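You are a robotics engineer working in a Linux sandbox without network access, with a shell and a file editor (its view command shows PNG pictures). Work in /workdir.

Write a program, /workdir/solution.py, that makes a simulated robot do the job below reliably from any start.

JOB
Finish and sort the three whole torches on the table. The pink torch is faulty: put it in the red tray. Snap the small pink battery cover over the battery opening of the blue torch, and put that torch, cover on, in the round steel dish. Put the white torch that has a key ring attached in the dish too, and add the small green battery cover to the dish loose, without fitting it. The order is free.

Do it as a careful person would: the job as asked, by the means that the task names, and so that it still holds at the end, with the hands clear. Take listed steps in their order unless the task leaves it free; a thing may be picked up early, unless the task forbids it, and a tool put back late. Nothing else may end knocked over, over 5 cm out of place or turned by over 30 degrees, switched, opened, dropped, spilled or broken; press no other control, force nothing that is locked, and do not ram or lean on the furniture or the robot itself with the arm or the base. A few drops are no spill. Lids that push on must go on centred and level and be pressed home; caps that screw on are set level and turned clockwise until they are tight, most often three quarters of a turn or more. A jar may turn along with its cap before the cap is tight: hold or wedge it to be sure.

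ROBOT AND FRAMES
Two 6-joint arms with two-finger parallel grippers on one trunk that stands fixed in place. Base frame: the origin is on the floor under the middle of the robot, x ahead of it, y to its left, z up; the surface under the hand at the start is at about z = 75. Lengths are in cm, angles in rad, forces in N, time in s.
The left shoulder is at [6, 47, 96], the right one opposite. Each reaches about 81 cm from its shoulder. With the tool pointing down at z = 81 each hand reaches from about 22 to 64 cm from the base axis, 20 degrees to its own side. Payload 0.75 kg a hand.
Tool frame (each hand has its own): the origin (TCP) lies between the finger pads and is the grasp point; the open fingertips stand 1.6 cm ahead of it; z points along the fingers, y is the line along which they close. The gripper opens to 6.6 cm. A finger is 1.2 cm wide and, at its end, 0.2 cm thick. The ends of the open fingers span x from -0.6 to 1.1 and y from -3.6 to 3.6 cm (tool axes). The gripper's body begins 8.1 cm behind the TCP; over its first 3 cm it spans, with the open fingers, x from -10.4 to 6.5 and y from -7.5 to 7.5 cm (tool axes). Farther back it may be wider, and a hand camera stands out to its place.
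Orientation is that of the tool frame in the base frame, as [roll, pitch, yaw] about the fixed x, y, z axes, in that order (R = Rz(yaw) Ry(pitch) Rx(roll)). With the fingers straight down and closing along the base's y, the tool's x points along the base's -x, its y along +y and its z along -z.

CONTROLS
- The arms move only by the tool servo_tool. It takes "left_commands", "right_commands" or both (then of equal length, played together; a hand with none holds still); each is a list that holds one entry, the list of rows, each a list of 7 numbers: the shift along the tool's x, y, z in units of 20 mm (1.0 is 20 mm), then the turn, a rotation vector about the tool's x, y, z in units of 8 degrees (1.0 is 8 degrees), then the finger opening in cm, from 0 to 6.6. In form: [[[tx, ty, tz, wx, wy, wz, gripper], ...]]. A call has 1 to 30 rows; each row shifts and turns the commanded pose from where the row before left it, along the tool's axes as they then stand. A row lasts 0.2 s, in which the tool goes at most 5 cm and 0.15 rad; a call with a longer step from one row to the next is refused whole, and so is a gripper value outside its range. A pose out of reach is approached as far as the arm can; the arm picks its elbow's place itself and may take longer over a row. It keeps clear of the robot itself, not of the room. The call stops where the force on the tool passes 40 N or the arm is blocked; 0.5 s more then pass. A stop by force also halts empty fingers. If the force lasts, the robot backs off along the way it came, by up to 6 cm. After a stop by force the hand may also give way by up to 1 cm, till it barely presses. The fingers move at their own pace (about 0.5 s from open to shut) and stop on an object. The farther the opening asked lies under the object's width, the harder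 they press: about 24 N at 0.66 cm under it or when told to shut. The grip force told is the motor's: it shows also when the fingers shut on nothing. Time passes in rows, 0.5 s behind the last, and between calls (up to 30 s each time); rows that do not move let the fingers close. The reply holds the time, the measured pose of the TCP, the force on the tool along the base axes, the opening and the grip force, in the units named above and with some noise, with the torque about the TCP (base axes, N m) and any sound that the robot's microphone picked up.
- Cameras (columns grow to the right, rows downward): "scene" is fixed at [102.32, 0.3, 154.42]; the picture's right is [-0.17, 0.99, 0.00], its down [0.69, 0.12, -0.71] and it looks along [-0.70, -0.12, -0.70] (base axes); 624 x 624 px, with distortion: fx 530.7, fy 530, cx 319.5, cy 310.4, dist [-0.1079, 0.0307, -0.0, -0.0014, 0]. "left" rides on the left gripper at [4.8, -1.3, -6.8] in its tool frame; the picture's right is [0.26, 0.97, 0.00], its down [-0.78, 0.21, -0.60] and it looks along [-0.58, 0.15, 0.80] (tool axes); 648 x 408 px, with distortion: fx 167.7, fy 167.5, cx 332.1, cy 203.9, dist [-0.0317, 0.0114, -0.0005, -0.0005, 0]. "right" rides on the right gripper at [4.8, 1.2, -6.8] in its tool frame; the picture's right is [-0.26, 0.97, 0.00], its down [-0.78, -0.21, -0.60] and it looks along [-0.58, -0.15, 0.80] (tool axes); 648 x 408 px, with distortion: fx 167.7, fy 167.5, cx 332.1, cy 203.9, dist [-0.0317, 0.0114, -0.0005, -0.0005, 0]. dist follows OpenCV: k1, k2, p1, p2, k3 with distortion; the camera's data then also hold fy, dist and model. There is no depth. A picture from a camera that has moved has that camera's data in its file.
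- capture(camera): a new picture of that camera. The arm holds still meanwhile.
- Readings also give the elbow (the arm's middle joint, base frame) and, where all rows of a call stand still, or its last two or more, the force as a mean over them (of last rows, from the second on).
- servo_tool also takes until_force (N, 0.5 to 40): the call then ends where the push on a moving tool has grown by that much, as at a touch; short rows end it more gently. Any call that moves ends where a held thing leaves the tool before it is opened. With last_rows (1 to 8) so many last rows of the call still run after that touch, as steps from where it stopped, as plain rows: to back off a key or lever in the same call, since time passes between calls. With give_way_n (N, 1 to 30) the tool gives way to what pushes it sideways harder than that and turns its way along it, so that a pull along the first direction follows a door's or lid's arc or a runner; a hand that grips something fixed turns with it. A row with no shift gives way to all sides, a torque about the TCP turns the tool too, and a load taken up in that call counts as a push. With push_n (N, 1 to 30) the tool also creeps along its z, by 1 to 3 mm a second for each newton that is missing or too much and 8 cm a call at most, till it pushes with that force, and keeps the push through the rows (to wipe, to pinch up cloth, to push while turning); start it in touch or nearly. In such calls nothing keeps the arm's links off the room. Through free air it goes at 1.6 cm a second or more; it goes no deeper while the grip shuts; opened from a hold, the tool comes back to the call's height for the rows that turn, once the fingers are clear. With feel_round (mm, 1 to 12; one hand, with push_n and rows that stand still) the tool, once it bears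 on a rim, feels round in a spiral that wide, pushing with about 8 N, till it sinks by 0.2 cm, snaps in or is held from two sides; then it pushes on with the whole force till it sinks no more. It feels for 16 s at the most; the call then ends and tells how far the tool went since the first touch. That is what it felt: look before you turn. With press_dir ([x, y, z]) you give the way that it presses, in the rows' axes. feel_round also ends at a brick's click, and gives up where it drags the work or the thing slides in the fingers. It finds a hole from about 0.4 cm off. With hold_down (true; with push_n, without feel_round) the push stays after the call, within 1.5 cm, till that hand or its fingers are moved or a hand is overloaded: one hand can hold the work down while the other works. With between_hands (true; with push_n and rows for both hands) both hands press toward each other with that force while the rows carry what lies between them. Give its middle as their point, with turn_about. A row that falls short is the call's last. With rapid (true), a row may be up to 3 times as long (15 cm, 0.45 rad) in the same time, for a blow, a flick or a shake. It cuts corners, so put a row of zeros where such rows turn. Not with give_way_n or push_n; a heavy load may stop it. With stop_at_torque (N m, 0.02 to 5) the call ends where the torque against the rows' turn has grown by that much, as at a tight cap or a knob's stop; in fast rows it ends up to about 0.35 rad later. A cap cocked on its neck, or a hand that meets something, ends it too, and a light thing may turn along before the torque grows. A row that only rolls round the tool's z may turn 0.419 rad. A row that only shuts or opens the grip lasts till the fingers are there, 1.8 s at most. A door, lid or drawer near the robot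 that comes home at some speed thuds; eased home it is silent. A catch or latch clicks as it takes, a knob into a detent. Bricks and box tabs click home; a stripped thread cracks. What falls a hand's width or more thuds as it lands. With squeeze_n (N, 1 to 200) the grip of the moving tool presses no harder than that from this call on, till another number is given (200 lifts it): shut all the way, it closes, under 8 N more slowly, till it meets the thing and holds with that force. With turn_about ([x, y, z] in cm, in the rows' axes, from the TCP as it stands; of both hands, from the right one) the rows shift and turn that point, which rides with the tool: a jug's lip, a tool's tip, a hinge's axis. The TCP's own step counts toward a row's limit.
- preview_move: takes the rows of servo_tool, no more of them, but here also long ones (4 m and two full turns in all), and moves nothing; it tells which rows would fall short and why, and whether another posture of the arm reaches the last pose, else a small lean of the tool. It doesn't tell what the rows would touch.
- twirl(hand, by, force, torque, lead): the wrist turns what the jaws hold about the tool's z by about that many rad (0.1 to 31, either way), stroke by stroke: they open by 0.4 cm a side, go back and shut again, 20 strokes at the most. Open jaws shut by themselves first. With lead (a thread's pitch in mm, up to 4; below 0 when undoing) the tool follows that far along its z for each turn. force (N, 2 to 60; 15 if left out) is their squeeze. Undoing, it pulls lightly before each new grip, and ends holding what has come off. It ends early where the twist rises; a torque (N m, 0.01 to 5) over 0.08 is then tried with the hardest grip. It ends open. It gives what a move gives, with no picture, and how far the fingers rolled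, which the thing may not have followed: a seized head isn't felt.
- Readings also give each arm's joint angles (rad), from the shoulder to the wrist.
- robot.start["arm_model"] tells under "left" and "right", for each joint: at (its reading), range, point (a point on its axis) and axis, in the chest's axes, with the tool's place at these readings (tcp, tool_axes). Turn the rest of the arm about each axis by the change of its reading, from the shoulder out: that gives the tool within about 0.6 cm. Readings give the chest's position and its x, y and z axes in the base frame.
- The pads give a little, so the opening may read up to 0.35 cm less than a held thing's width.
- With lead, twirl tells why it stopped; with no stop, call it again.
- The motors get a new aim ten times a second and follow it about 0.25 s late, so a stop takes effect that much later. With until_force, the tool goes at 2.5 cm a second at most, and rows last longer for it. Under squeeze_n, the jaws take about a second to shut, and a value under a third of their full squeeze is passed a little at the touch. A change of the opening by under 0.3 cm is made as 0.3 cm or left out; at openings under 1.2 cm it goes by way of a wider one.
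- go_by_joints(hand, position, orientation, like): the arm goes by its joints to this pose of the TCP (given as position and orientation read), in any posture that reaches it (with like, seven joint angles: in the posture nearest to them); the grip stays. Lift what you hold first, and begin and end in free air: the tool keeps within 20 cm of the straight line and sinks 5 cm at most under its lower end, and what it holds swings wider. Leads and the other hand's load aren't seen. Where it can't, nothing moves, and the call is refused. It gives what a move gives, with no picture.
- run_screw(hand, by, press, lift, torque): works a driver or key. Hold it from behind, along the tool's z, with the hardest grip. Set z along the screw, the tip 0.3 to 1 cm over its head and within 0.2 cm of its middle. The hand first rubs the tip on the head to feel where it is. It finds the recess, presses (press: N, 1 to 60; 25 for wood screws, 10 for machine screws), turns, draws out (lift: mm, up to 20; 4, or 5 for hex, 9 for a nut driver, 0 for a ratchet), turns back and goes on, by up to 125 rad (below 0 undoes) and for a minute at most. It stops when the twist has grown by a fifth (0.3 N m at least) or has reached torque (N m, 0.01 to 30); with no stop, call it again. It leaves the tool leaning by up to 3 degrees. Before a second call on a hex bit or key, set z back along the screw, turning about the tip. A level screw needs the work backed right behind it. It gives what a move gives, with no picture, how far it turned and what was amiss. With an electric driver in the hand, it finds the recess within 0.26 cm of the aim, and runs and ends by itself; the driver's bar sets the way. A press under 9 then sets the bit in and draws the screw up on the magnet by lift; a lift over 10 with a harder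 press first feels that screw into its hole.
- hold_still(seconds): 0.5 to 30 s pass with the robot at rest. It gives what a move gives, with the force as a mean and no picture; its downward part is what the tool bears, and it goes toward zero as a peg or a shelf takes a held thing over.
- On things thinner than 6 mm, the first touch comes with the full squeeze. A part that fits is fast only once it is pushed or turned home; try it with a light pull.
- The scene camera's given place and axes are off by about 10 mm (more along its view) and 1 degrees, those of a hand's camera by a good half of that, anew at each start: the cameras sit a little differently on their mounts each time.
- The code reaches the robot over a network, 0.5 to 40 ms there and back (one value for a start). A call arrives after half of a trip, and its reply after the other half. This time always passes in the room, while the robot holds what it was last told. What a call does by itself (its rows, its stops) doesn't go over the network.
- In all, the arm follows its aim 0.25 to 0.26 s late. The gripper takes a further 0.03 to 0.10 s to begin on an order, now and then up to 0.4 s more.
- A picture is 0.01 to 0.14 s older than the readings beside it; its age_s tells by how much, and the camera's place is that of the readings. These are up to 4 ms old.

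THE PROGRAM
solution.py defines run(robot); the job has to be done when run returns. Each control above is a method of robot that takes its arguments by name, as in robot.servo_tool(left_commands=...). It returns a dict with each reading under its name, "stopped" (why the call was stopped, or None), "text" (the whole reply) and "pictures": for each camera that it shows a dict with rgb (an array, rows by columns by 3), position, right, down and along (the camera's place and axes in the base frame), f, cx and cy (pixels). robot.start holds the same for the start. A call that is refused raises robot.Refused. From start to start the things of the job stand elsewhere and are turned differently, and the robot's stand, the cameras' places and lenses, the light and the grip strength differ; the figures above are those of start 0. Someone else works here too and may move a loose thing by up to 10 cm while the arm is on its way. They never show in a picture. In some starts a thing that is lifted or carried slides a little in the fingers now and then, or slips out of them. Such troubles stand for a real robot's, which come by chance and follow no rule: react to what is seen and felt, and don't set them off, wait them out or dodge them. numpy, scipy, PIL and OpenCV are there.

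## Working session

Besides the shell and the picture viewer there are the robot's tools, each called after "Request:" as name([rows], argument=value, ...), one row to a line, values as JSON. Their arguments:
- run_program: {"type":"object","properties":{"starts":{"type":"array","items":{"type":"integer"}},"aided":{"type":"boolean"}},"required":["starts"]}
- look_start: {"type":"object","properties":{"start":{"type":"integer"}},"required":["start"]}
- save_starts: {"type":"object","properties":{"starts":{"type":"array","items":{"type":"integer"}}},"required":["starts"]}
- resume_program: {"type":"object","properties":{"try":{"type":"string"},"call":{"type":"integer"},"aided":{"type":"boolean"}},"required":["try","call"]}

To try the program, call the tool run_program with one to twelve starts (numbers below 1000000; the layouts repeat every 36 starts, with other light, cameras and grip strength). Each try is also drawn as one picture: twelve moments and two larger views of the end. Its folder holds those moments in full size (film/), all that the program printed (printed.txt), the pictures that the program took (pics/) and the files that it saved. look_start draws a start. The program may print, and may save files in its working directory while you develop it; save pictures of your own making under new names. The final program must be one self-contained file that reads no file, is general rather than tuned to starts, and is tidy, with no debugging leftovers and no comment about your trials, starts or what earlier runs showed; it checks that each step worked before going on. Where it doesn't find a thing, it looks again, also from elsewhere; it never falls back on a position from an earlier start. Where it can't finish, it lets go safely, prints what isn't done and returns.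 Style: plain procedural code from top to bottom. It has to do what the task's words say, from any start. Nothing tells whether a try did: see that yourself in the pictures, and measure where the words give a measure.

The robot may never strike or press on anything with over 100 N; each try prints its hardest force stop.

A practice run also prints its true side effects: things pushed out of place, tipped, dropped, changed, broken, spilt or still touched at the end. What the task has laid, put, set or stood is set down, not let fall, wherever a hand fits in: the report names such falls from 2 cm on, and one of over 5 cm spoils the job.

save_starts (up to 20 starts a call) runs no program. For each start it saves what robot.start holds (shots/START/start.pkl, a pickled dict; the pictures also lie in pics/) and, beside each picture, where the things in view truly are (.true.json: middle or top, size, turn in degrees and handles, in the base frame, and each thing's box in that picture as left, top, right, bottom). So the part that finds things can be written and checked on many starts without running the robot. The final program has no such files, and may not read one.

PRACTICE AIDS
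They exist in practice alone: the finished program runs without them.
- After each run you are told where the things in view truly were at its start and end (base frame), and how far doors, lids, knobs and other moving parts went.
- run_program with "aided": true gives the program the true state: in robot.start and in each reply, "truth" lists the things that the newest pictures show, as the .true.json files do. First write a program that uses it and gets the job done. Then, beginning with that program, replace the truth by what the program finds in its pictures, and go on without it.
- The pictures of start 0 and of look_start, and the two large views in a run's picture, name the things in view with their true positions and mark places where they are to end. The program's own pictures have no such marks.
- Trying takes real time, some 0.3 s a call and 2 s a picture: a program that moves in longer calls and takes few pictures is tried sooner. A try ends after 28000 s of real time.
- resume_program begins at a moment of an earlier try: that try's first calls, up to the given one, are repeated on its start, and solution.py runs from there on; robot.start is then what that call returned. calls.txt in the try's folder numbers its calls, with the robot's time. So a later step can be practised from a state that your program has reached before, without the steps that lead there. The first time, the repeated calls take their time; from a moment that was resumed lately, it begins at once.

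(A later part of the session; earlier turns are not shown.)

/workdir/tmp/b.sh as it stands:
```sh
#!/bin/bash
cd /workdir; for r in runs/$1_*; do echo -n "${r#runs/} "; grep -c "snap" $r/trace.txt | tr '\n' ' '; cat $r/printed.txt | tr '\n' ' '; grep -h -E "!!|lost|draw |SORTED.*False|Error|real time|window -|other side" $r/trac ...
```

Request:
run_program(starts=[84,85,86,87,88,89,90,91,92,93,94,95])

```text
start 84: the program ran to its end; ended at 505 s after 250 calls; force stops 0; side effects: none; picture: runs/076_start84/film.png
truly, at the start (base frame, cm): torch middle [53.6, 12.0, 76.5], turned 139.0 degrees; red reject tray middle [29.0, 20.5, 76.7], turned 102.0 degrees; covered torch middle [41.9, -3.9, 76.5], turned 96.0 degrees; steel parts dish middle [47.5, -19.2, 76.7], turned -158.0 degrees; battery cover middle [26.5, -19.2, 75.2], turned 7.0 degrees; torch middle [69.9, -27.9, 76.2], turned -69.0 degrees; battery cover middle [40.0, 5.0, 75.2], turned 90.0 degrees; mating upper half middle [62.0, 8.8, 75.7], turned 41.0 degrees; lower shell middle [63.5, 4.9, 75.7], turned 71.0 degrees; light module middle [63.4, -1.1, 75.7], turned -131.0 degrees; light module middle [63.1, -7.0, 75.5], turned -96.0 degrees; mating upper half middle [68.0, 4.3, 75.7], turned -166.0 degrees; light module middle [66.6, -2.7, 75.7], turned -106.0 degrees; press lever middle [58.9, 46.2, 100.2], turned to -0.0 degrees (shut 0.0, open 100.0); mating upper half middle [69.9, 8.5, 75.5], turned 161.0 degrees; mating upper half middle [69.1, 1.3, 75.9], turned 112.0 degrees
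truly, at the end (base frame, cm): torch middle [28.6, 20.6, 76.9], turned 135.0 degrees; red reject tray middle [29.0, 20.5, 76.7], turned 102.0 degrees; covered torch middle [48.5, -19.8, 76.6], turned 30.0 degrees; steel parts dish middle [47.5, -19.2, 76.7], turned -158.0 degrees; torch middle [46.4, -17.1, 76.7], turned 21.0 degrees; press lever middle [58.9, 46.2, 100.2], turned to -0.0 degrees (shut 0.0, open 100.0); battery cover middle [46.8, -18.7, 76.6], turned 30.0 degrees; press ram middle [64.0, 42.0, 91.0], slid to -0.0 (shut 0.0, open 5.2); microfibre cloth middle [34.8, -71.3, 75.3], its own corners [[45.6, -81.5, 75.3], [45.1, -61.1, 75.3], [24.5, -61.5, 75.3], [25.0, -81.9, 75.4]], 100% lying open; index card middle [56.0, -62.0, 75.1], turned 90.0 degrees
truly, parts that move: press lever turns from 0 (shut) to 100 (open) degrees: -0 at the start, -0 to -0 on the way, -0 at the end; press ram slides from 0 (shut) to 52 (open) mm: -0 at the start, -0 to -0 on the way, -0 at the end; screwdriver direction slider slides from 0 (shut) to 7 (open) mm: 0 at the start, 0 to 0 on the way, 0 at the end; tuck box lid turns from 0 (shut) to 150 (open) degrees: -0 at the start, -0 to -0 on the way, -0 at the end; torch button slides from 0 (shut) to 1 (open) mm: -0 at the start, -0 to -0 on the way, -0 at the end; module switch slides from 0 (shut) to 0 (open) mm: -0 at the start, -0 to -0 on the way, -0 at the end

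start 85: the program ran to its end; ended at 774 s after 356 calls; force stops 0; side effects: none; picture: runs/076_start85/film.png
truly, at the start (base frame, cm): torch middle [41.8, -3.4, 76.5], turned -134.0 degrees; red reject tray middle [38.6, 27.9, 76.7], turned -165.0 degrees; covered torch middle [32.6, -16.2, 76.5], turned -13.0 degrees; steel parts dish middle [49.4, -14.9, 76.7], turned -90.0 degrees; battery cover middle [24.2, -30.7, 75.2], turned -31.0 degrees; torch middle [64.9, -32.9, 76.2], turned -69.0 degrees; battery cover middle [35.0, 0.0, 75.2], turned 90.0 degrees; mating upper half middle [57.0, 3.8, 75.7], turned 41.0 degrees; lower shell middle [58.5, -0.1, 75.7], turned 71.0 degrees; light module middle [58.4, -6.1, 75.7], turned -131.0 degrees; light module middle [58.1, -12.0, 75.5], turned -96.0 degrees; mating upper half middle [63.0, -0.7, 75.7], turned -166.0 degrees; light module middle [61.6, -7.7, 75.7], turned -106.0 degrees; light module middle [62.0, -15.9, 75.5], turned -80.0 degrees; mating upper half middle [64.1, -3.7, 75.9], turned 112.0 degrees; light module middle [62.3, -10.5, 75.7], turned 59.0 degrees
truly, at the end (base frame, cm): torch middle [39.3, 30.1, 76.6], turned -40.0 degrees; red reject tray middle [38.6, 27.9, 76.7], turned -165.0 degrees; covered torch middle [50.3, -15.8, 76.6], turned 33.0 degrees; steel parts dish middle [49.4, -14.9, 76.7], turned -90.0 degrees; battery cover middle [48.3, -14.8, 77.0], turned 4.0 degrees; torch middle [48.6, -12.7, 76.6], turned 15.0 degrees; press lever middle [53.9, 41.2, 100.2], turned to -0.0 degrees (shut 0.0, open 100.0); press ram middle [59.0, 37.0, 91.0], slid to -0.0 (shut 0.0, open 5.2); screw jar middle [46.0, 56.0, 78.0], turned 90.0 degrees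; battery cover middle [48.5, -14.8, 76.1], turned 33.0 degrees; hair tie middle [66.7, -46.2, 81.1], turned 90.0 degrees; index card middle [51.0, -67.0, 75.1], turned 90.0 degrees
truly, parts that move: press lever turns from 0 (shut) to 100 (open) degrees: -0 at the start, -0 to -0 on the way, -0 at the end; press ram slides from 0 (shut) to 52 (open) mm: -0 at the start, -0 to -0 on the way, -0 at the end; tuck box lid turns from 0 (shut) to 150 (open) degrees: -0 at the start, -0 to -0 on the way, -0 at the end; screwdriver direction slider slides from 0 (shut) to 7 (open) mm: 0 at the start, 0 to 0 on the way, 0 at the end; screwdriver run key slides from 0 (shut) to 2 (open) mm: -0 at the start, -0 to -0 on the way, -0 at the end; module switch slides from 0 (shut) to 0 (open) mm: -0 at the start, -0 to -0 on the way, -0 at the end; torch button slides from 0 (shut) to 1 (open) mm: -0 at the start, -0 to -0 on the way, -0 at the end

start 86: the program ran to its end; ended at 552 s after 266 calls; force stops 0; side effects: none; picture: runs/076_start86/film.png
truly, at the start (base frame, cm): torch middle [49.2, -4.3, 76.5], turned -32.0 degrees; red reject tray middle [30.7, 27.3, 76.7], turned 80.0 degrees; covered torch middle [33.7, -15.8, 76.5], turned 40.0 degrees; steel parts dish middle [46.6, -21.7, 76.7], turned 10.0 degrees; battery cover middle [23.5, -26.6, 75.2], turned 141.0 degrees; torch middle [64.9, -27.9, 76.2], turned -69.0 degrees; battery cover middle [35.0, 5.0, 75.2], turned 90.0 degrees; mating upper half middle [57.0, 8.8, 75.7], turned 41.0 degrees; lower shell middle [58.5, 4.9, 75.7], turned 71.0 degrees; hair tie middle [66.7, -41.2, 81.1], turned 90.0 degrees; light module middle [58.4, -1.1, 75.7], turned -131.0 degrees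; tuck box lid middle [67.0, -42.0, 80.4], turned to -0.0 degrees (shut 0.0, open 150.0); light module middle [58.1, -7.0, 75.5], turned -96.0 degrees; tuck box middle [66.7, -42.0, 77.7], turned 90.0 degrees; mating upper half middle [63.0, 4.3, 75.7], turned -166.0 degrees; light module middle [61.6, -2.7, 75.7], turned -106.0 degrees
truly, at the end (base frame, cm): torch middle [28.6, 26.4, 76.6], turned -50.0 degrees; red reject tray middle [30.7, 27.3, 76.7], turned 80.0 degrees; covered torch middle [47.9, -22.9, 76.9], turned 39.0 degrees; steel parts dish middle [46.6, -21.7, 76.7], turned 10.0 degrees; battery cover middle [44.9, -20.8, 75.6], turned 54.0 degrees; torch middle [45.9, -20.0, 77.0], turned 14.0 degrees; battery cover middle [47.1, -23.0, 78.8], turned 38.0 degrees; press ram middle [59.0, 42.0, 91.0], slid to -0.0 (shut 0.0, open 5.2); microfibre cloth middle [29.8, -71.3, 75.3], its own corners [[40.6, -81.5, 75.3], [40.1, -61.1, 75.3], [19.5, -61.5, 75.3], [20.0, -81.9, 75.4]], 100% lying open; index card middle [51.0, -62.0, 75.1], turned 90.0 degrees; hair tie middle [66.7, -41.2, 81.1], turned 90.0 degrees; tuck box lid middle [67.0, -42.0, 80.4], turned to -0.0 degrees (shut 0.0, open 150.0)
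truly, parts that move: tuck box lid turns from 0 (shut) to 150 (open) degrees: -0 at the start, -0 to -0 on the way, -0 at the end; press ram slides from 0 (shut) to 52 (open) mm: -0 at the start, -0 to -0 on the way, -0 at the end; screwdriver direction slider slides from 0 (shut) to 7 (open) mm: 0 at the start, 0 to 0 on the way, 0 at the end; screwdriver run key slides from 0 (shut) to 2 (open) mm: -0 at the start, -0 to -0 on the way, -0 at the end; press lever turns from 0 (shut) to 100 (open) degrees: -0 at the start, -0 to -0 on the way, -0 at the end; torch button slides from 0 (shut) to 1 (open) mm: -0 at the start, -0 to -0 on the way, -0 at the end

start 87: the program ran to its end; ended at 516 s after 259 calls; force stops 0; side effects: none; picture: runs/076_start87/film.png
truly, at the start (base frame, cm): torch middle [41.6, 2.1, 76.5], turned 109.0 degrees; red reject tray middle [31.5, 18.7, 76.7], turned 23.0 degrees; covered torch middle [30.9, 4.6, 76.5], turned 97.0 degrees; steel parts dish middle [43.8, -28.6, 76.7], turned -176.0 degrees; battery cover middle [23.9, -23.1, 75.2], turned 97.0 degrees; torch middle [64.9, -32.9, 76.2], turned -69.0 degrees; battery cover middle [35.0, 0.0, 75.2], turned 90.0 degrees; hair tie middle [66.7, -46.2, 81.1], turned 90.0 degrees; tuck box lid middle [67.0, -47.0, 80.4], turned to -0.0 degrees (shut 0.0, open 150.0); tuck box middle [66.7, -47.0, 77.7], turned 90.0 degrees; tumbler lid middle [78.7, -41.6, 92.5], turned 90.0 degrees; mating upper half middle [57.0, 3.8, 75.7], turned 41.0 degrees; lower shell middle [58.5, -0.1, 75.7], turned 71.0 degrees; light module middle [62.0, -15.9, 75.5], turned -80.0 degrees; light module middle [67.7, -20.7, 75.7], turned -17.0 degrees; drinking tumbler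 middle [78.7, -41.6, 83.4], turned 90.0 degrees
truly, at the end (base frame, cm): torch middle [32.5, 20.9, 76.6], turned 141.0 degrees; red reject tray middle [31.5, 18.7, 76.7], turned 23.0 degrees; covered torch middle [44.4, -29.6, 76.7], turned 50.0 degrees; steel parts dish middle [43.8, -28.6, 76.7], turned -176.0 degrees; torch middle [43.1, -26.3, 76.9], turned -131.0 degrees; press lever middle [53.9, 41.2, 100.2], turned to -0.0 degrees (shut 0.0, open 100.0); battery cover middle [42.6, -29.4, 77.8], turned 51.0 degrees; press ram middle [59.0, 37.0, 91.0], slid to -0.0 (shut 0.0, open 5.2); screw jar middle [46.0, 56.0, 78.0], turned 90.0 degrees; hair tie middle [66.7, -46.2, 81.1], turned 90.0 degrees
truly, parts that move: tuck box lid turns from 0 (shut) to 150 (open) degrees: -0 at the start, -0 to -0 on the way, -0 at the end; press lever turns from 0 (shut) to 100 (open) degrees: -0 at the start, -0 to -0 on the way, -0 at the end; press ram slides from 0 (shut) to 52 (open) mm: -0 at the start, -0 to -0 on the way, -0 at the end; screwdriver direction slider slides from 0 (shut) to 7 (open) mm: 0 at the start, 0 to 0 on the way, 0 at the end; screwdriver run key slides from 0 (shut) to 2 (open) mm: -0 at the start, -0 to -0 on the way, -0 at the end; torch button slides from 0 (shut) to 1 (open) mm: -0 at the start, -0 to -0 on the way, -0 at the end

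start 88: the program ran to its end; ended at 918 s after 356 calls; force stops 0; side effects: none; picture: runs/076_start88/film.png
truly, at the start (base frame, cm): torch middle [46.9, 17.9, 76.5], turned 156.0 degrees; red reject tray middle [28.9, 29.7, 76.7], turned -144.0 degrees; covered torch middle [29.1, -7.4, 76.5], turned -95.0 degrees; steel parts dish middle [49.9, -19.4, 76.7], turned 115.0 degrees; battery cover middle [28.5, -15.9, 75.2], turned 111.0 degrees; torch middle [64.9, -22.9, 76.2], turned -69.0 degrees; battery cover middle [35.0, 10.0, 75.2], turned 90.0 degrees; mating upper half middle [57.0, 13.8, 75.7], turned 41.0 degrees; lower shell middle [58.5, 9.9, 75.7], turned 71.0 degrees; light module middle [58.4, 3.9, 75.7], turned -131.0 degrees; light module middle [58.1, -1.9, 75.5], turned -96.0 degrees; mating upper half middle [63.0, 9.4, 75.7], turned -166.0 degrees; light module middle [61.6, 2.3, 75.7], turned -106.0 degrees; mating upper half middle [64.1, 6.4, 75.9], turned 112.0 degrees; mating upper half middle [64.9, 13.5, 75.5], turned 161.0 degrees; light module middle [62.3, -0.5, 75.7], turned 59.0 degrees
truly, at the end (base frame, cm): torch middle [28.6, 29.6, 76.9], turned 149.0 degrees; red reject tray middle [28.9, 29.7, 76.7], turned -144.0 degrees; covered torch middle [31.7, -1.8, 78.2], turned -65.0 degrees; steel parts dish middle [49.9, -19.4, 76.7], turned 115.0 degrees; battery cover middle [47.3, -19.6, 75.6], turned 87.0 degrees; torch middle [49.3, -17.5, 76.8], turned 15.0 degrees; press ram middle [59.0, 47.0, 91.0], slid to -0.0 (shut 0.0, open 5.2); microfibre cloth middle [29.8, -66.3, 75.3], its own corners [[40.7, -76.5, 75.3], [40.2, -56.0, 75.3], [19.6, -56.5, 75.3], [20.1, -76.9, 75.4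]], 100% lying open; index card middle [51.0, -57.0, 75.1], turned 90.0 degrees; battery cover middle [38.5, 6.9, 75.2], turned 150.0 degrees; hair tie middle [66.7, -36.2, 81.1], turned 90.0 degrees; tuck box lid middle [67.0, -37.0, 80.4], turned to -0.0 degrees (shut 0.0, open 150.0); mating upper half middle [57.0, 13.8, 75.7], turned 41.0 degrees
truly, parts that move: press lever turns from 0 (shut) to 100 (open) degrees: -0 at the start, -0 to -0 on the way, -0 at the end; press ram slides from 0 (shut) to 52 (open) mm: -0 at the start, -0 to -0 on the way, -0 at the end; screwdriver direction slider slides from 0 (shut) to 7 (open) mm: 0 at the start, 0 to 0 on the way, 0 at the end; tuck box lid turns from 0 (shut) to 150 (open) degrees: -0 at the start, -0 to -0 on the way, -0 at the end; torch button slides from 0 (shut) to 1 (open) mm: -0 at the start, -0 to -0 on the way, -0 at the end
Not done: the pink cover is not on the blue torch.
Not done: the blue torch is not in the dish.

start 89: the program ran to its end; ended at 484 s after 243 calls; force stops 0; side effects: none; picture: runs/076_start89/film.png
truly, at the start (base frame, cm): torch middle [50.5, -0.7, 76.5], turned 118.0 degrees; red reject tray middle [41.2, 33.2, 76.7], turned -79.0 degrees; covered torch middle [37.2, -14.0, 76.5], turned 164.0 degrees; steel parts dish middle [53.7, -17.4, 76.7], turned -73.0 degrees; battery cover middle [29.7, -26.7, 75.2], turned 56.0 degrees; torch middle [69.9, -27.8, 76.2], turned -69.0 degrees; battery cover middle [40.0, 5.0, 75.2], turned 90.0 degrees; mating upper half middle [62.0, 8.8, 75.7], turned 41.0 degrees; lower shell middle [63.5, 4.9, 75.7], turned 71.0 degrees; light module middle [63.4, -1.1, 75.7], turned -131.0 degrees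; light module middle [63.1, -6.9, 75.5], turned -96.0 degrees; mating upper half middle [68.0, 4.4, 75.7], turned -166.0 degrees; light module middle [66.6, -2.7, 75.7], turned -106.0 degrees; press lever middle [58.9, 46.2, 100.2], turned to -0.0 degrees (shut 0.0, open 100.0); mating upper half middle [69.1, 1.4, 75.9], turned 112.0 degrees; mating upper half middle [69.9, 8.5, 75.5], turned 161.0 degrees
truly, at the end (base frame, cm): torch middle [39.2, 31.4, 76.6], turned 137.0 degrees; red reject tray middle [41.2, 33.2, 76.7], turned -79.0 degrees; covered torch middle [53.7, -18.4, 76.6], turned 27.0 degrees; steel parts dish middle [53.6, -17.4, 76.7], turned -73.0 degrees; torch middle [52.8, -15.1, 76.9], turned 11.0 degrees; press lever middle [58.9, 46.2, 100.2], turned to -0.0 degrees (shut 0.0, open 100.0); press ram middle [64.0, 42.0, 91.0], slid to -0.0 (shut 0.0, open 5.2); battery cover middle [52.1, -17.2, 76.6], turned 27.0 degrees; microfibre cloth middle [34.8, -71.3, 75.3], its own corners [[45.7, -81.5, 75.3], [45.2, -61.0, 75.3], [24.6, -61.5, 75.3], [25.1, -81.9, 75.4]], 100% lying open; index card middle [56.0, -62.0, 75.1], turned 90.0 degrees
truly, parts that move: press lever turns from 0 (shut) to 100 (open) degrees: -0 at the start, -0 to -0 on the way, -0 at the end; press ram slides from 0 (shut) to 52 (open) mm: -0 at the start, -0 to -0 on the way, -0 at the end; screwdriver direction slider slides from 0 (shut) to 7 (open) mm: 0 at the start, 0 to 0 on the way, 0 at the end; tuck box lid turns from 0 (shut) to 150 (open) degrees: -0 at the start, -0 to -0 on the way, -0 at the end; torch button slides from 0 (shut) to 1 (open) mm: -0 at the start, -0 to -0 on the way, -0 at the end; module switch slides from 0 (shut) to 0 (open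) mm: -0 at the start, -0 to -0 on the way, -0 at the end

start 90: the program ran to its end; ended at 430 s after 231 calls; force stops 0; side effects: none; picture: runs/076_start90/film.png
truly, at the start (base frame, cm): torch middle [44.8, -0.1, 76.5], turned -176.0 degrees; red reject tray middle [33.2, 16.8, 76.7], turned -111.0 degrees; covered torch middle [24.0, -10.8, 76.5], turned 133.0 degrees; steel parts dish middle [46.3, -21.2, 76.7], turned -115.0 degrees; battery cover middle [28.4, -38.7, 75.2], turned 177.0 degrees; torch middle [59.9, -27.9, 76.2], turned -69.0 degrees; battery cover middle [30.0, 5.0, 75.2], turned 90.0 degrees; mating upper half middle [52.0, 8.8, 75.7], turned 41.0 degrees; lower shell middle [53.5, 4.9, 75.7], turned 71.0 degrees; light module middle [53.4, -1.1, 75.7], turned -131.0 degrees; light module middle [53.1, -7.0, 75.5], turned -96.0 degrees; mating upper half middle [58.0, 4.3, 75.7], turned -166.0 degrees; light module middle [56.6, -2.7, 75.7], turned -106.0 degrees; mating upper half middle [59.1, 1.3, 75.9], turned 112.0 degrees; mating upper half middle [59.9, 8.5, 75.5], turned 161.0 degrees; light module middle [57.3, -5.5, 75.7], turned 59.0 degrees
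truly, at the end (base frame, cm): torch middle [36.4, 18.8, 77.0], turned -48.0 degrees; red reject tray middle [33.2, 16.8, 76.7], turned -111.0 degrees; covered torch middle [47.3, -22.9, 76.9], turned 39.0 degrees; steel parts dish middle [46.3, -21.2, 76.7], turned -115.0 degrees; battery cover middle [43.4, -19.6, 75.6], turned -102.0 degrees; torch middle [46.3, -20.2, 76.6], turned 30.0 degrees; press lever middle [48.9, 46.2, 100.2], turned to -0.0 degrees (shut 0.0, open 100.0); press ram middle [54.0, 42.0, 91.0], slid to -0.0 (shut 0.0, open 5.2); battery cover middle [46.6, -23.1, 78.8], turned 39.0 degrees; hair tie middle [61.7, -41.2, 81.1], turned 90.0 degrees; index card middle [46.0, -62.0, 75.1], turned 90.0 degrees; tuck box lid middle [62.0, -42.0, 80.4], turned to -0.0 degrees (shut 0.0, open 150.0); tuck box middle [61.7, -42.0, 77.7], turned 90.0 degrees; microfibre cloth middle [24.8, -71.3, 75.3], its own corners [[35.6, -81.5, 75.3], [35.1, -61.1, 75.3], [14.5, -61.5, 75.3], [15.0, -81.9, 75.4]], 100% lying open; mating upper half middle [52.0, 8.8, 75.7], turned 41.0 degrees
truly, parts that move: press lever turns from 0 (shut) to 100 (open) degrees: -0 at the start, -0 to -0 on the way, -0 at the end; press ram slides from 0 (shut) to 52 (open) mm: -0 at the start, -0 to -0 on the way, -0 at the end; tuck box lid turns from 0 (shut) to 150 (open) degrees: -0 at the start, -0 to -0 on the way, -0 at the end; screwdriver run key slides from 0 (shut) to 2 (open) mm: -0 at the start, -0 to -0 on the way, -0 at the end; screwdriver direction slider slides from 0 (shut) to 7 (open) mm: 0 at the start, 0 to 0 on the way, 0 at the end; module switch slides from 0 (shut) to 0 (open) mm: -0 at the start, -0 to -0 on the way, -0 at the end; torch button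 slides from 0 (shut) to 1 (open) mm: -0 at the start, -0 to -0 on the way, -0 at the end

start 91: the program ran to its end; ended at 570 s after 283 calls; force stops 0; side effects: none; picture: runs/076_start91/film.png
truly, at the start (base frame, cm): torch middle [49.7, 20.0, 76.5], turned 142.0 degrees; red reject tray middle [32.2, 25.7, 76.7], turned -125.0 degrees; covered torch middle [29.9, 0.2, 76.5], turned -176.0 degrees; steel parts dish middle [48.4, 0.2, 76.7], turned 76.0 degrees; battery cover middle [30.1, -25.8, 75.2], turned 31.0 degrees; torch middle [69.9, -17.9, 76.2], turned -69.0 degrees; battery cover middle [40.0, 15.0, 75.2], turned 90.0 degrees; light module middle [63.1, 3.0, 75.5], turned -96.0 degrees; light module middle [67.0, -0.9, 75.5], turned -80.0 degrees
truly, at the end (base frame, cm): torch middle [33.5, 27.6, 76.6], turned 143.0 degrees; red reject tray middle [32.2, 25.7, 76.7], turned -125.0 degrees; covered torch middle [51.5, 1.3, 76.7], turned 54.0 degrees; steel parts dish middle [50.3, 2.6, 76.7], turned 92.0 degrees; battery cover middle [50.1, 3.0, 75.6], turned 45.0 degrees; torch middle [49.3, 3.7, 76.7], turned 45.0 degrees; microfibre cloth middle [34.8, -61.3, 75.3], its own corners [[45.6, -71.5, 75.3], [45.1, -51.1, 75.3], [24.5, -51.5, 75.3], [25.0, -71.9, 75.4]], 100% lying open; index card middle [56.0, -52.0, 75.1], turned 90.0 degrees
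truly, parts that move: press lever turns from 0 (shut) to 100 (open) degrees: -0 at the start, -0 to -0 on the way, -0 at the end; press ram slides from 0 (shut) to 52 (open) mm: -0 at the start, -0 to -0 on the way, -0 at the end; tuck box lid turns from 0 (shut) to 150 (open) degrees: -0 at the start, -0 to -0 on the way, -0 at the end; torch button slides from 0 (shut) to 1 (open) mm: -0 at the start, -0 to -0 on the way, -0 at the end

start 92: the program ran to its end; ended at 661 s after 316 calls; force stops 0; side effects: battery cover was let fall 2 cm into its place; picture: runs/076_start92/film.png
truly, at the start (base frame, cm): torch middle [46.9, 8.9, 76.5], turned -85.0 degrees; red reject tray middle [36.9, 22.7, 76.7], turned 153.0 degrees; covered torch middle [27.8, 9.3, 76.5], turned -117.0 degrees; steel parts dish middle [45.6, -6.9, 76.7], turned -40.0 degrees; battery cover middle [22.8, -12.5, 75.2], turned -124.0 degrees; torch middle [64.9, -22.9, 76.2], turned -69.0 degrees; battery cover middle [35.0, 10.0, 75.2], turned 90.0 degrees; light module middle [58.1, -1.9, 75.5], turned -96.0 degrees; mating upper half middle [57.0, 13.8, 75.7], turned 41.0 degrees; light module middle [62.0, -5.9, 75.5], turned -80.0 degrees; lower shell middle [58.5, 9.9, 75.7], turned 71.0 degrees; light module middle [58.4, 3.9, 75.7], turned -131.0 degrees; light module middle [62.3, -0.5, 75.7], turned 59.0 degrees; light module middle [61.6, 2.3, 75.7], turned -106.0 degrees; press lever middle [53.9, 51.2, 100.2], turned to -0.0 degrees (shut 0.0, open 100.0); light module middle [67.7, -10.7, 75.7], turned -17.0 degrees
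truly, at the end (base frame, cm): torch middle [38.7, 23.8, 76.6], turned -49.0 degrees; red reject tray middle [36.9, 22.7, 76.7], turned 153.0 degrees; covered torch middle [47.8, -8.1, 76.9], turned 63.0 degrees; steel parts dish middle [45.6, -6.9, 76.7], turned -40.0 degrees; battery cover middle [43.6, -6.4, 75.6], turned -83.0 degrees; torch middle [44.2, -5.6, 77.0], turned -119.0 degrees; microfibre cloth middle [29.8, -66.3, 75.3], its own corners [[40.7, -76.5, 75.3], [40.2, -56.0, 75.3], [19.6, -56.5, 75.3], [20.1, -76.9, 75.4]], 100% lying open; battery cover middle [47.9, -9.0, 78.7], turned 60.0 degrees; torch button middle [43.0, -5.7, 77.4], slid to -0.0 (shut 0.0, open 0.1); hair tie middle [66.7, -36.2, 81.1], turned 90.0 degrees; mating upper half middle [57.0, 13.8, 75.7], turned 41.0 degrees; tuck box lid middle [67.0, -37.0, 80.4], turned to -0.0 degrees (shut 0.0, open 150.0)
truly, parts that move: press lever turns from 0 (shut) to 100 (open) degrees: -0 at the start, -0 to -0 on the way, -0 at the end; press ram slides from 0 (shut) to 52 (open) mm: -0 at the start, -0 to -0 on the way, -0 at the end; tuck box lid turns from 0 (shut) to 150 (open) degrees: -0 at the start, -0 to -0 on the way, -0 at the end; screwdriver direction slider slides from 0 (shut) to 7 (open) mm: 0 at the start, 0 to 0 on the way, 0 at the end; torch button slides from 0 (shut) to 1 (open) mm: -0 at the start, -0 to -0 on the way, -0 at the end; module switch slides from 0 (shut) to 0 (open) mm: -0 at the start, -0 to -0 on the way, -0 at the end

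start 93: the program ran to its end; ended at 559 s after 279 calls; force stops 0; side effects: none; picture: runs/076_start93/film.png
truly, at the start (base frame, cm): torch middle [44.4, 4.8, 76.5], turned -120.0 degrees; red reject tray middle [37.0, 28.6, 76.7], turned -38.0 degrees; covered torch middle [33.3, -0.4, 76.5], turned -17.0 degrees; steel parts dish middle [51.1, -15.6, 76.7], turned 170.0 degrees; battery cover middle [24.8, -9.5, 75.2], turned -69.0 degrees; torch middle [64.9, -22.9, 76.2], turned -69.0 degrees; battery cover middle [35.0, 10.0, 75.2], turned 90.0 degrees; mating upper half middle [57.0, 13.8, 75.7], turned 41.0 degrees; lower shell middle [58.5, 9.9, 75.7], turned 71.0 degrees; light module middle [58.4, 3.9, 75.7], turned -131.0 degrees; mating upper half middle [63.0, 9.3, 75.7], turned -166.0 degrees; mating upper half middle [64.9, 13.5, 75.5], turned 161.0 degrees; light module middle [58.1, -2.0, 75.5], turned -96.0 degrees; light module middle [61.6, 2.3, 75.7], turned -106.0 degrees; mating upper half middle [64.1, 6.3, 75.9], turned 112.0 degrees; mating upper half middle [67.3, 7.9, 77.3], turned 121.0 degrees
truly, at the end (base frame, cm): torch middle [36.3, 26.1, 76.6], turned -25.0 degrees; red reject tray middle [37.0, 28.6, 76.7], turned -38.0 degrees; covered torch middle [51.5, -16.6, 76.6], turned 28.0 degrees; steel parts dish middle [51.0, -15.6, 76.7], turned 170.0 degrees; battery cover middle [18.9, -17.2, 75.2], turned -98.0 degrees; torch middle [50.0, -13.5, 76.8], turned 12.0 degrees; press ram middle [59.0, 47.0, 91.0], slid to -0.0 (shut 0.0, open 5.2); microfibre cloth middle [29.8, -66.3, 75.3], its own corners [[40.6, -76.5, 75.3], [40.1, -56.1, 75.3], [19.5, -56.5, 75.3], [20.0, -76.9,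 75.4]], 100% lying open; index card middle [51.0, -57.0, 75.1], turned 90.0 degrees; battery cover middle [49.9, -15.4, 76.9], turned 28.0 degrees; hair tie middle [66.7, -36.2, 81.1], turned 90.0 degrees; tuck box lid middle [67.0, -37.0, 80.4], turned to -0.0 degrees (shut 0.0, open 150.0); mating upper half middle [57.0, 13.8, 75.7], turned 41.0 degrees
truly, parts that move: press ram slides from 0 (shut) to 52 (open) mm: -0 at the start, -0 to -0 on the way, -0 at the end; tuck box lid turns from 0 (shut) to 150 (open) degrees: -0 at the start, -0 to -0 on the way, -0 at the end; screwdriver direction slider slides from 0 (shut) to 7 (open) mm: 0 at the start, 0 to 0 on the way, 0 at the end; press lever turns from 0 (shut) to 100 (open) degrees: -0 at the start, -0 to -0 on the way, -0 at the end; torch button slides from 0 (shut) to 1 (open) mm: -0 at the start, -0 to -0 on the way, -0 at the end; module switch slides from 0 (shut) to 0 (open) mm: -0 at the start, -0 to -0 on the way, -0 at the end
Not done: the green cover is not in the dish.

start 94: the program ran to its end; ended at 935 s after 379 calls; force stops 0; side effects: none; picture: runs/076_start94/film.png
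truly, at the start (base frame, cm): torch middle [47.0, -4.2, 76.5], turned 25.0 degrees; red reject tray middle [40.7, 11.5, 76.7], turned -148.0 degrees; covered torch middle [36.3, -4.6, 76.5], turned 169.0 degrees; steel parts dish middle [47.0, -18.4, 76.7], turned -147.0 degrees; battery cover middle [39.4, -31.0, 75.2], turned -151.0 degrees; torch middle [65.0, -32.9, 76.2], turned -69.0 degrees; battery cover middle [35.0, 0.0, 75.2], turned 90.0 degrees; mating upper half middle [57.0, 3.8, 75.7], turned 41.0 degrees; lower shell middle [58.5, -0.1, 75.7], turned 71.0 degrees; light module middle [58.4, -6.1, 75.7], turned -131.0 degrees; mating upper half middle [63.0, -0.6, 75.7], turned -166.0 degrees; light module middle [58.1, -11.9, 75.5], turned -96.0 degrees; light module middle [61.6, -7.7, 75.7], turned -106.0 degrees; mating upper half middle [64.9, 3.5, 75.5], turned 161.0 degrees; press lever middle [53.9, 41.2, 100.2], turned to -0.0 degrees (shut 0.0, open 100.0); mating upper half middle [64.1, -3.6, 75.9], turned 112.0 degrees
truly, at the end (base frame, cm): torch middle [38.5, 10.1, 76.6], turned 121.0 degrees; red reject tray middle [40.7, 11.5, 76.7], turned -148.0 degrees; covered torch middle [33.9, -6.0, 78.2], turned -66.0 degrees; steel parts dish middle [47.0, -18.4, 76.7], turned -147.0 degrees; battery cover middle [47.1, -18.6, 75.6], turned -146.0 degrees; torch middle [47.3, -17.1, 76.7], turned -172.0 degrees; battery cover middle [29.9, 1.8, 75.2], turned 75.0 degrees; hair tie middle [66.7, -46.2, 81.1], turned 90.0 degrees; index card middle [51.0, -67.0, 75.1], turned 90.0 degrees
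truly, parts that move: press lever turns from 0 (shut) to 100 (open) degrees: -0 at the start, -0 to -0 on the way, -0 at the end; press ram slides from 0 (shut) to 52 (open) mm: -0 at the start, -0 to -0 on the way, -0 at the end; screwdriver direction slider slides from 0 (shut) to 7 (open) mm: 0 at the start, 0 to 0 on the way, 0 at the end; screwdriver run key slides from 0 (shut) to 2 (open) mm: -0 at the start, -0 to -0 on the way, -0 at the end; tuck box lid turns from 0 (shut) to 150 (open) degrees: -0 at the start, -0 to -0 on the way, -0 at the end; torch button slides from 0 (shut) to 1 (open) mm: -0 at the start, -0 to -0 on the way, -0 at the end
Not done: the pink cover is not on the blue torch.
Not done: the blue torch is not in the dish.

start 95: the program ran to its end; ended at 496 s after 256 calls; force stops 0; side effects: none; picture: runs/076_start95/film.png
truly, at the start (base frame, cm): torch middle [48.6, -0.7, 76.5], turned -50.0 degrees; red reject tray middle [35.0, 31.8, 76.7], turned 141.0 degrees; covered torch middle [28.0, -0.1, 76.5], turned -85.0 degrees; steel parts dish middle [44.9, -22.2, 76.7], turned 106.0 degrees; battery cover middle [33.4, -30.3, 75.2], turned 88.0 degrees; torch middle [64.9, -27.9, 76.2], turned -69.0 degrees; battery cover middle [35.0, 5.0, 75.2], turned 90.0 degrees; mating upper half middle [57.0, 8.8, 75.7], turned 41.0 degrees; light module middle [58.1, -6.9, 75.5], turned -96.0 degrees
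truly, at the end (base frame, cm): torch middle [34.2, 29.9, 76.6], turned -6.0 degrees; red reject tray middle [35.0, 31.8, 76.7], turned 141.0 degrees; covered torch middle [46.3, -24.4, 76.9], turned 41.0 degrees; steel parts dish middle [44.9, -22.2, 76.7], turned 106.0 degrees; battery cover middle [44.9, -23.4, 75.6], turned 24.0 degrees; torch middle [44.5, -21.3, 76.7], turned -165.0 degrees; press lever middle [53.9, 46.2, 100.2], turned to -0.0 degrees (shut 0.0, open 100.0); battery cover middle [45.7, -24.8, 78.8], turned 41.0 degrees; press ram middle [59.0, 42.0, 91.0], slid to -0.0 (shut 0.0, open 5.2); microfibre cloth middle [29.8, -71.3, 75.3], its own corners [[40.7, -81.5, 75.3], [40.2, -61.0, 75.3], [19.6, -61.5, 75.3], [20.1, -81.9, 75.4]], 100% lying open; index card middle [51.0, -62.0, 75.1], turned 90.0 degrees; hair tie middle [66.7, -41.2, 81.1], turned 90.0 degrees; tuck box lid middle [67.0, -42.0, 80.4], turned to -0.0 degrees (shut 0.0, open 150.0)
truly, parts that move: press lever turns from 0 (shut) to 100 (open) degrees: -0 at the start, -0 to -0 on the way, -0 at the end; press ram slides from 0 (shut) to 52 (open) mm: -0 at the start, -0 to -0 on the way, -0 at the end; screwdriver run key slides from 0 (shut) to 2 (open) mm: -0 at the start, -0 to -0 on the way, -0 at the end; screwdriver direction slider slides from 0 (shut) to 7 (open) mm: 0 at the start, 0 to 0 on the way, 0 at the end; tuck box lid turns from 0 (shut) to 150 (open) degrees: -0 at the start, -0 to -0 on the way, -0 at the end; torch button slides from 0 (shut) to 1 (open) mm: -0 at the start, -0 to -0 on the way, -0 at the end
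```

```bash
cd /workdir; tmp/b.sh 076
```

```text
076_start84 1 62 SORTED green cover False False|250 |
076_start85 1 73 SORTED green cover False False|91 SORTED green cover False False|111 SORTED green cover False False|331 SORTED green cover False False|356 |
076_start86 1 266 |
076_start87 1 54 draw right 1.3 3.6 |259 |
076_start88 0 Not done: the pink cover is not on the blue torch. Not done: the blue torch is not in the dish. 66 SORTED green cover False False|195 !! drop|195 lost pink cover 0.0|213 SORTED blue torch False False|231 SORTED blue torch False False|249 SORTED blue torch False False|267 SORTED blue torch False False|285 SORTED blue torch False False|303 SORTED blue torch False False|321 SORTED blue torch False False|338 SORTED blue torch False False|356 SORTED blue torch False False|356 |
076_start89 1 243 |
076_start90 1 231 |
076_start91 1 283 |
076_start92 1 65 !! right hand out of reach, approached as far as the arm can: row 1|70 SORTED green cover False False|82 !! right hand out of reach, approached as far as the arm can: row 1|87 SORTED green cover False False|127 !! drop|127 lost green cover 0.0|151 SORTED green cover False True|316 |
076_start93 1 Not done: the green cover is not in the dish. 64 SORTED green cover False False|65 SORTED green cover False False|66 SORTED green cover False False|227 !! drop|274 SORTED green cover False False|275 SORTED green cover False False|276 SORTED green cover False False|277 SORTED green cover False False|278 SORTED green cover False False|279 SORTED green cover False False|279 |
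076_start94 0 Not done: the pink cover is not on the blue torch. Not done: the blue torch is not in the dish. 194 !! drop|194 lost pink cover 0.0|214 SORTED blue torch False False|255 SORTED blue torch False False|273 SORTED blue torch False False|290 SORTED blue torch False False|308 SORTED blue torch False False|325 SORTED blue torch False False|343 SORTED blue torch False False|361 SORTED blue torch False False|379 SORTED blue torch False False|379 |
076_start95 1 256 |
```

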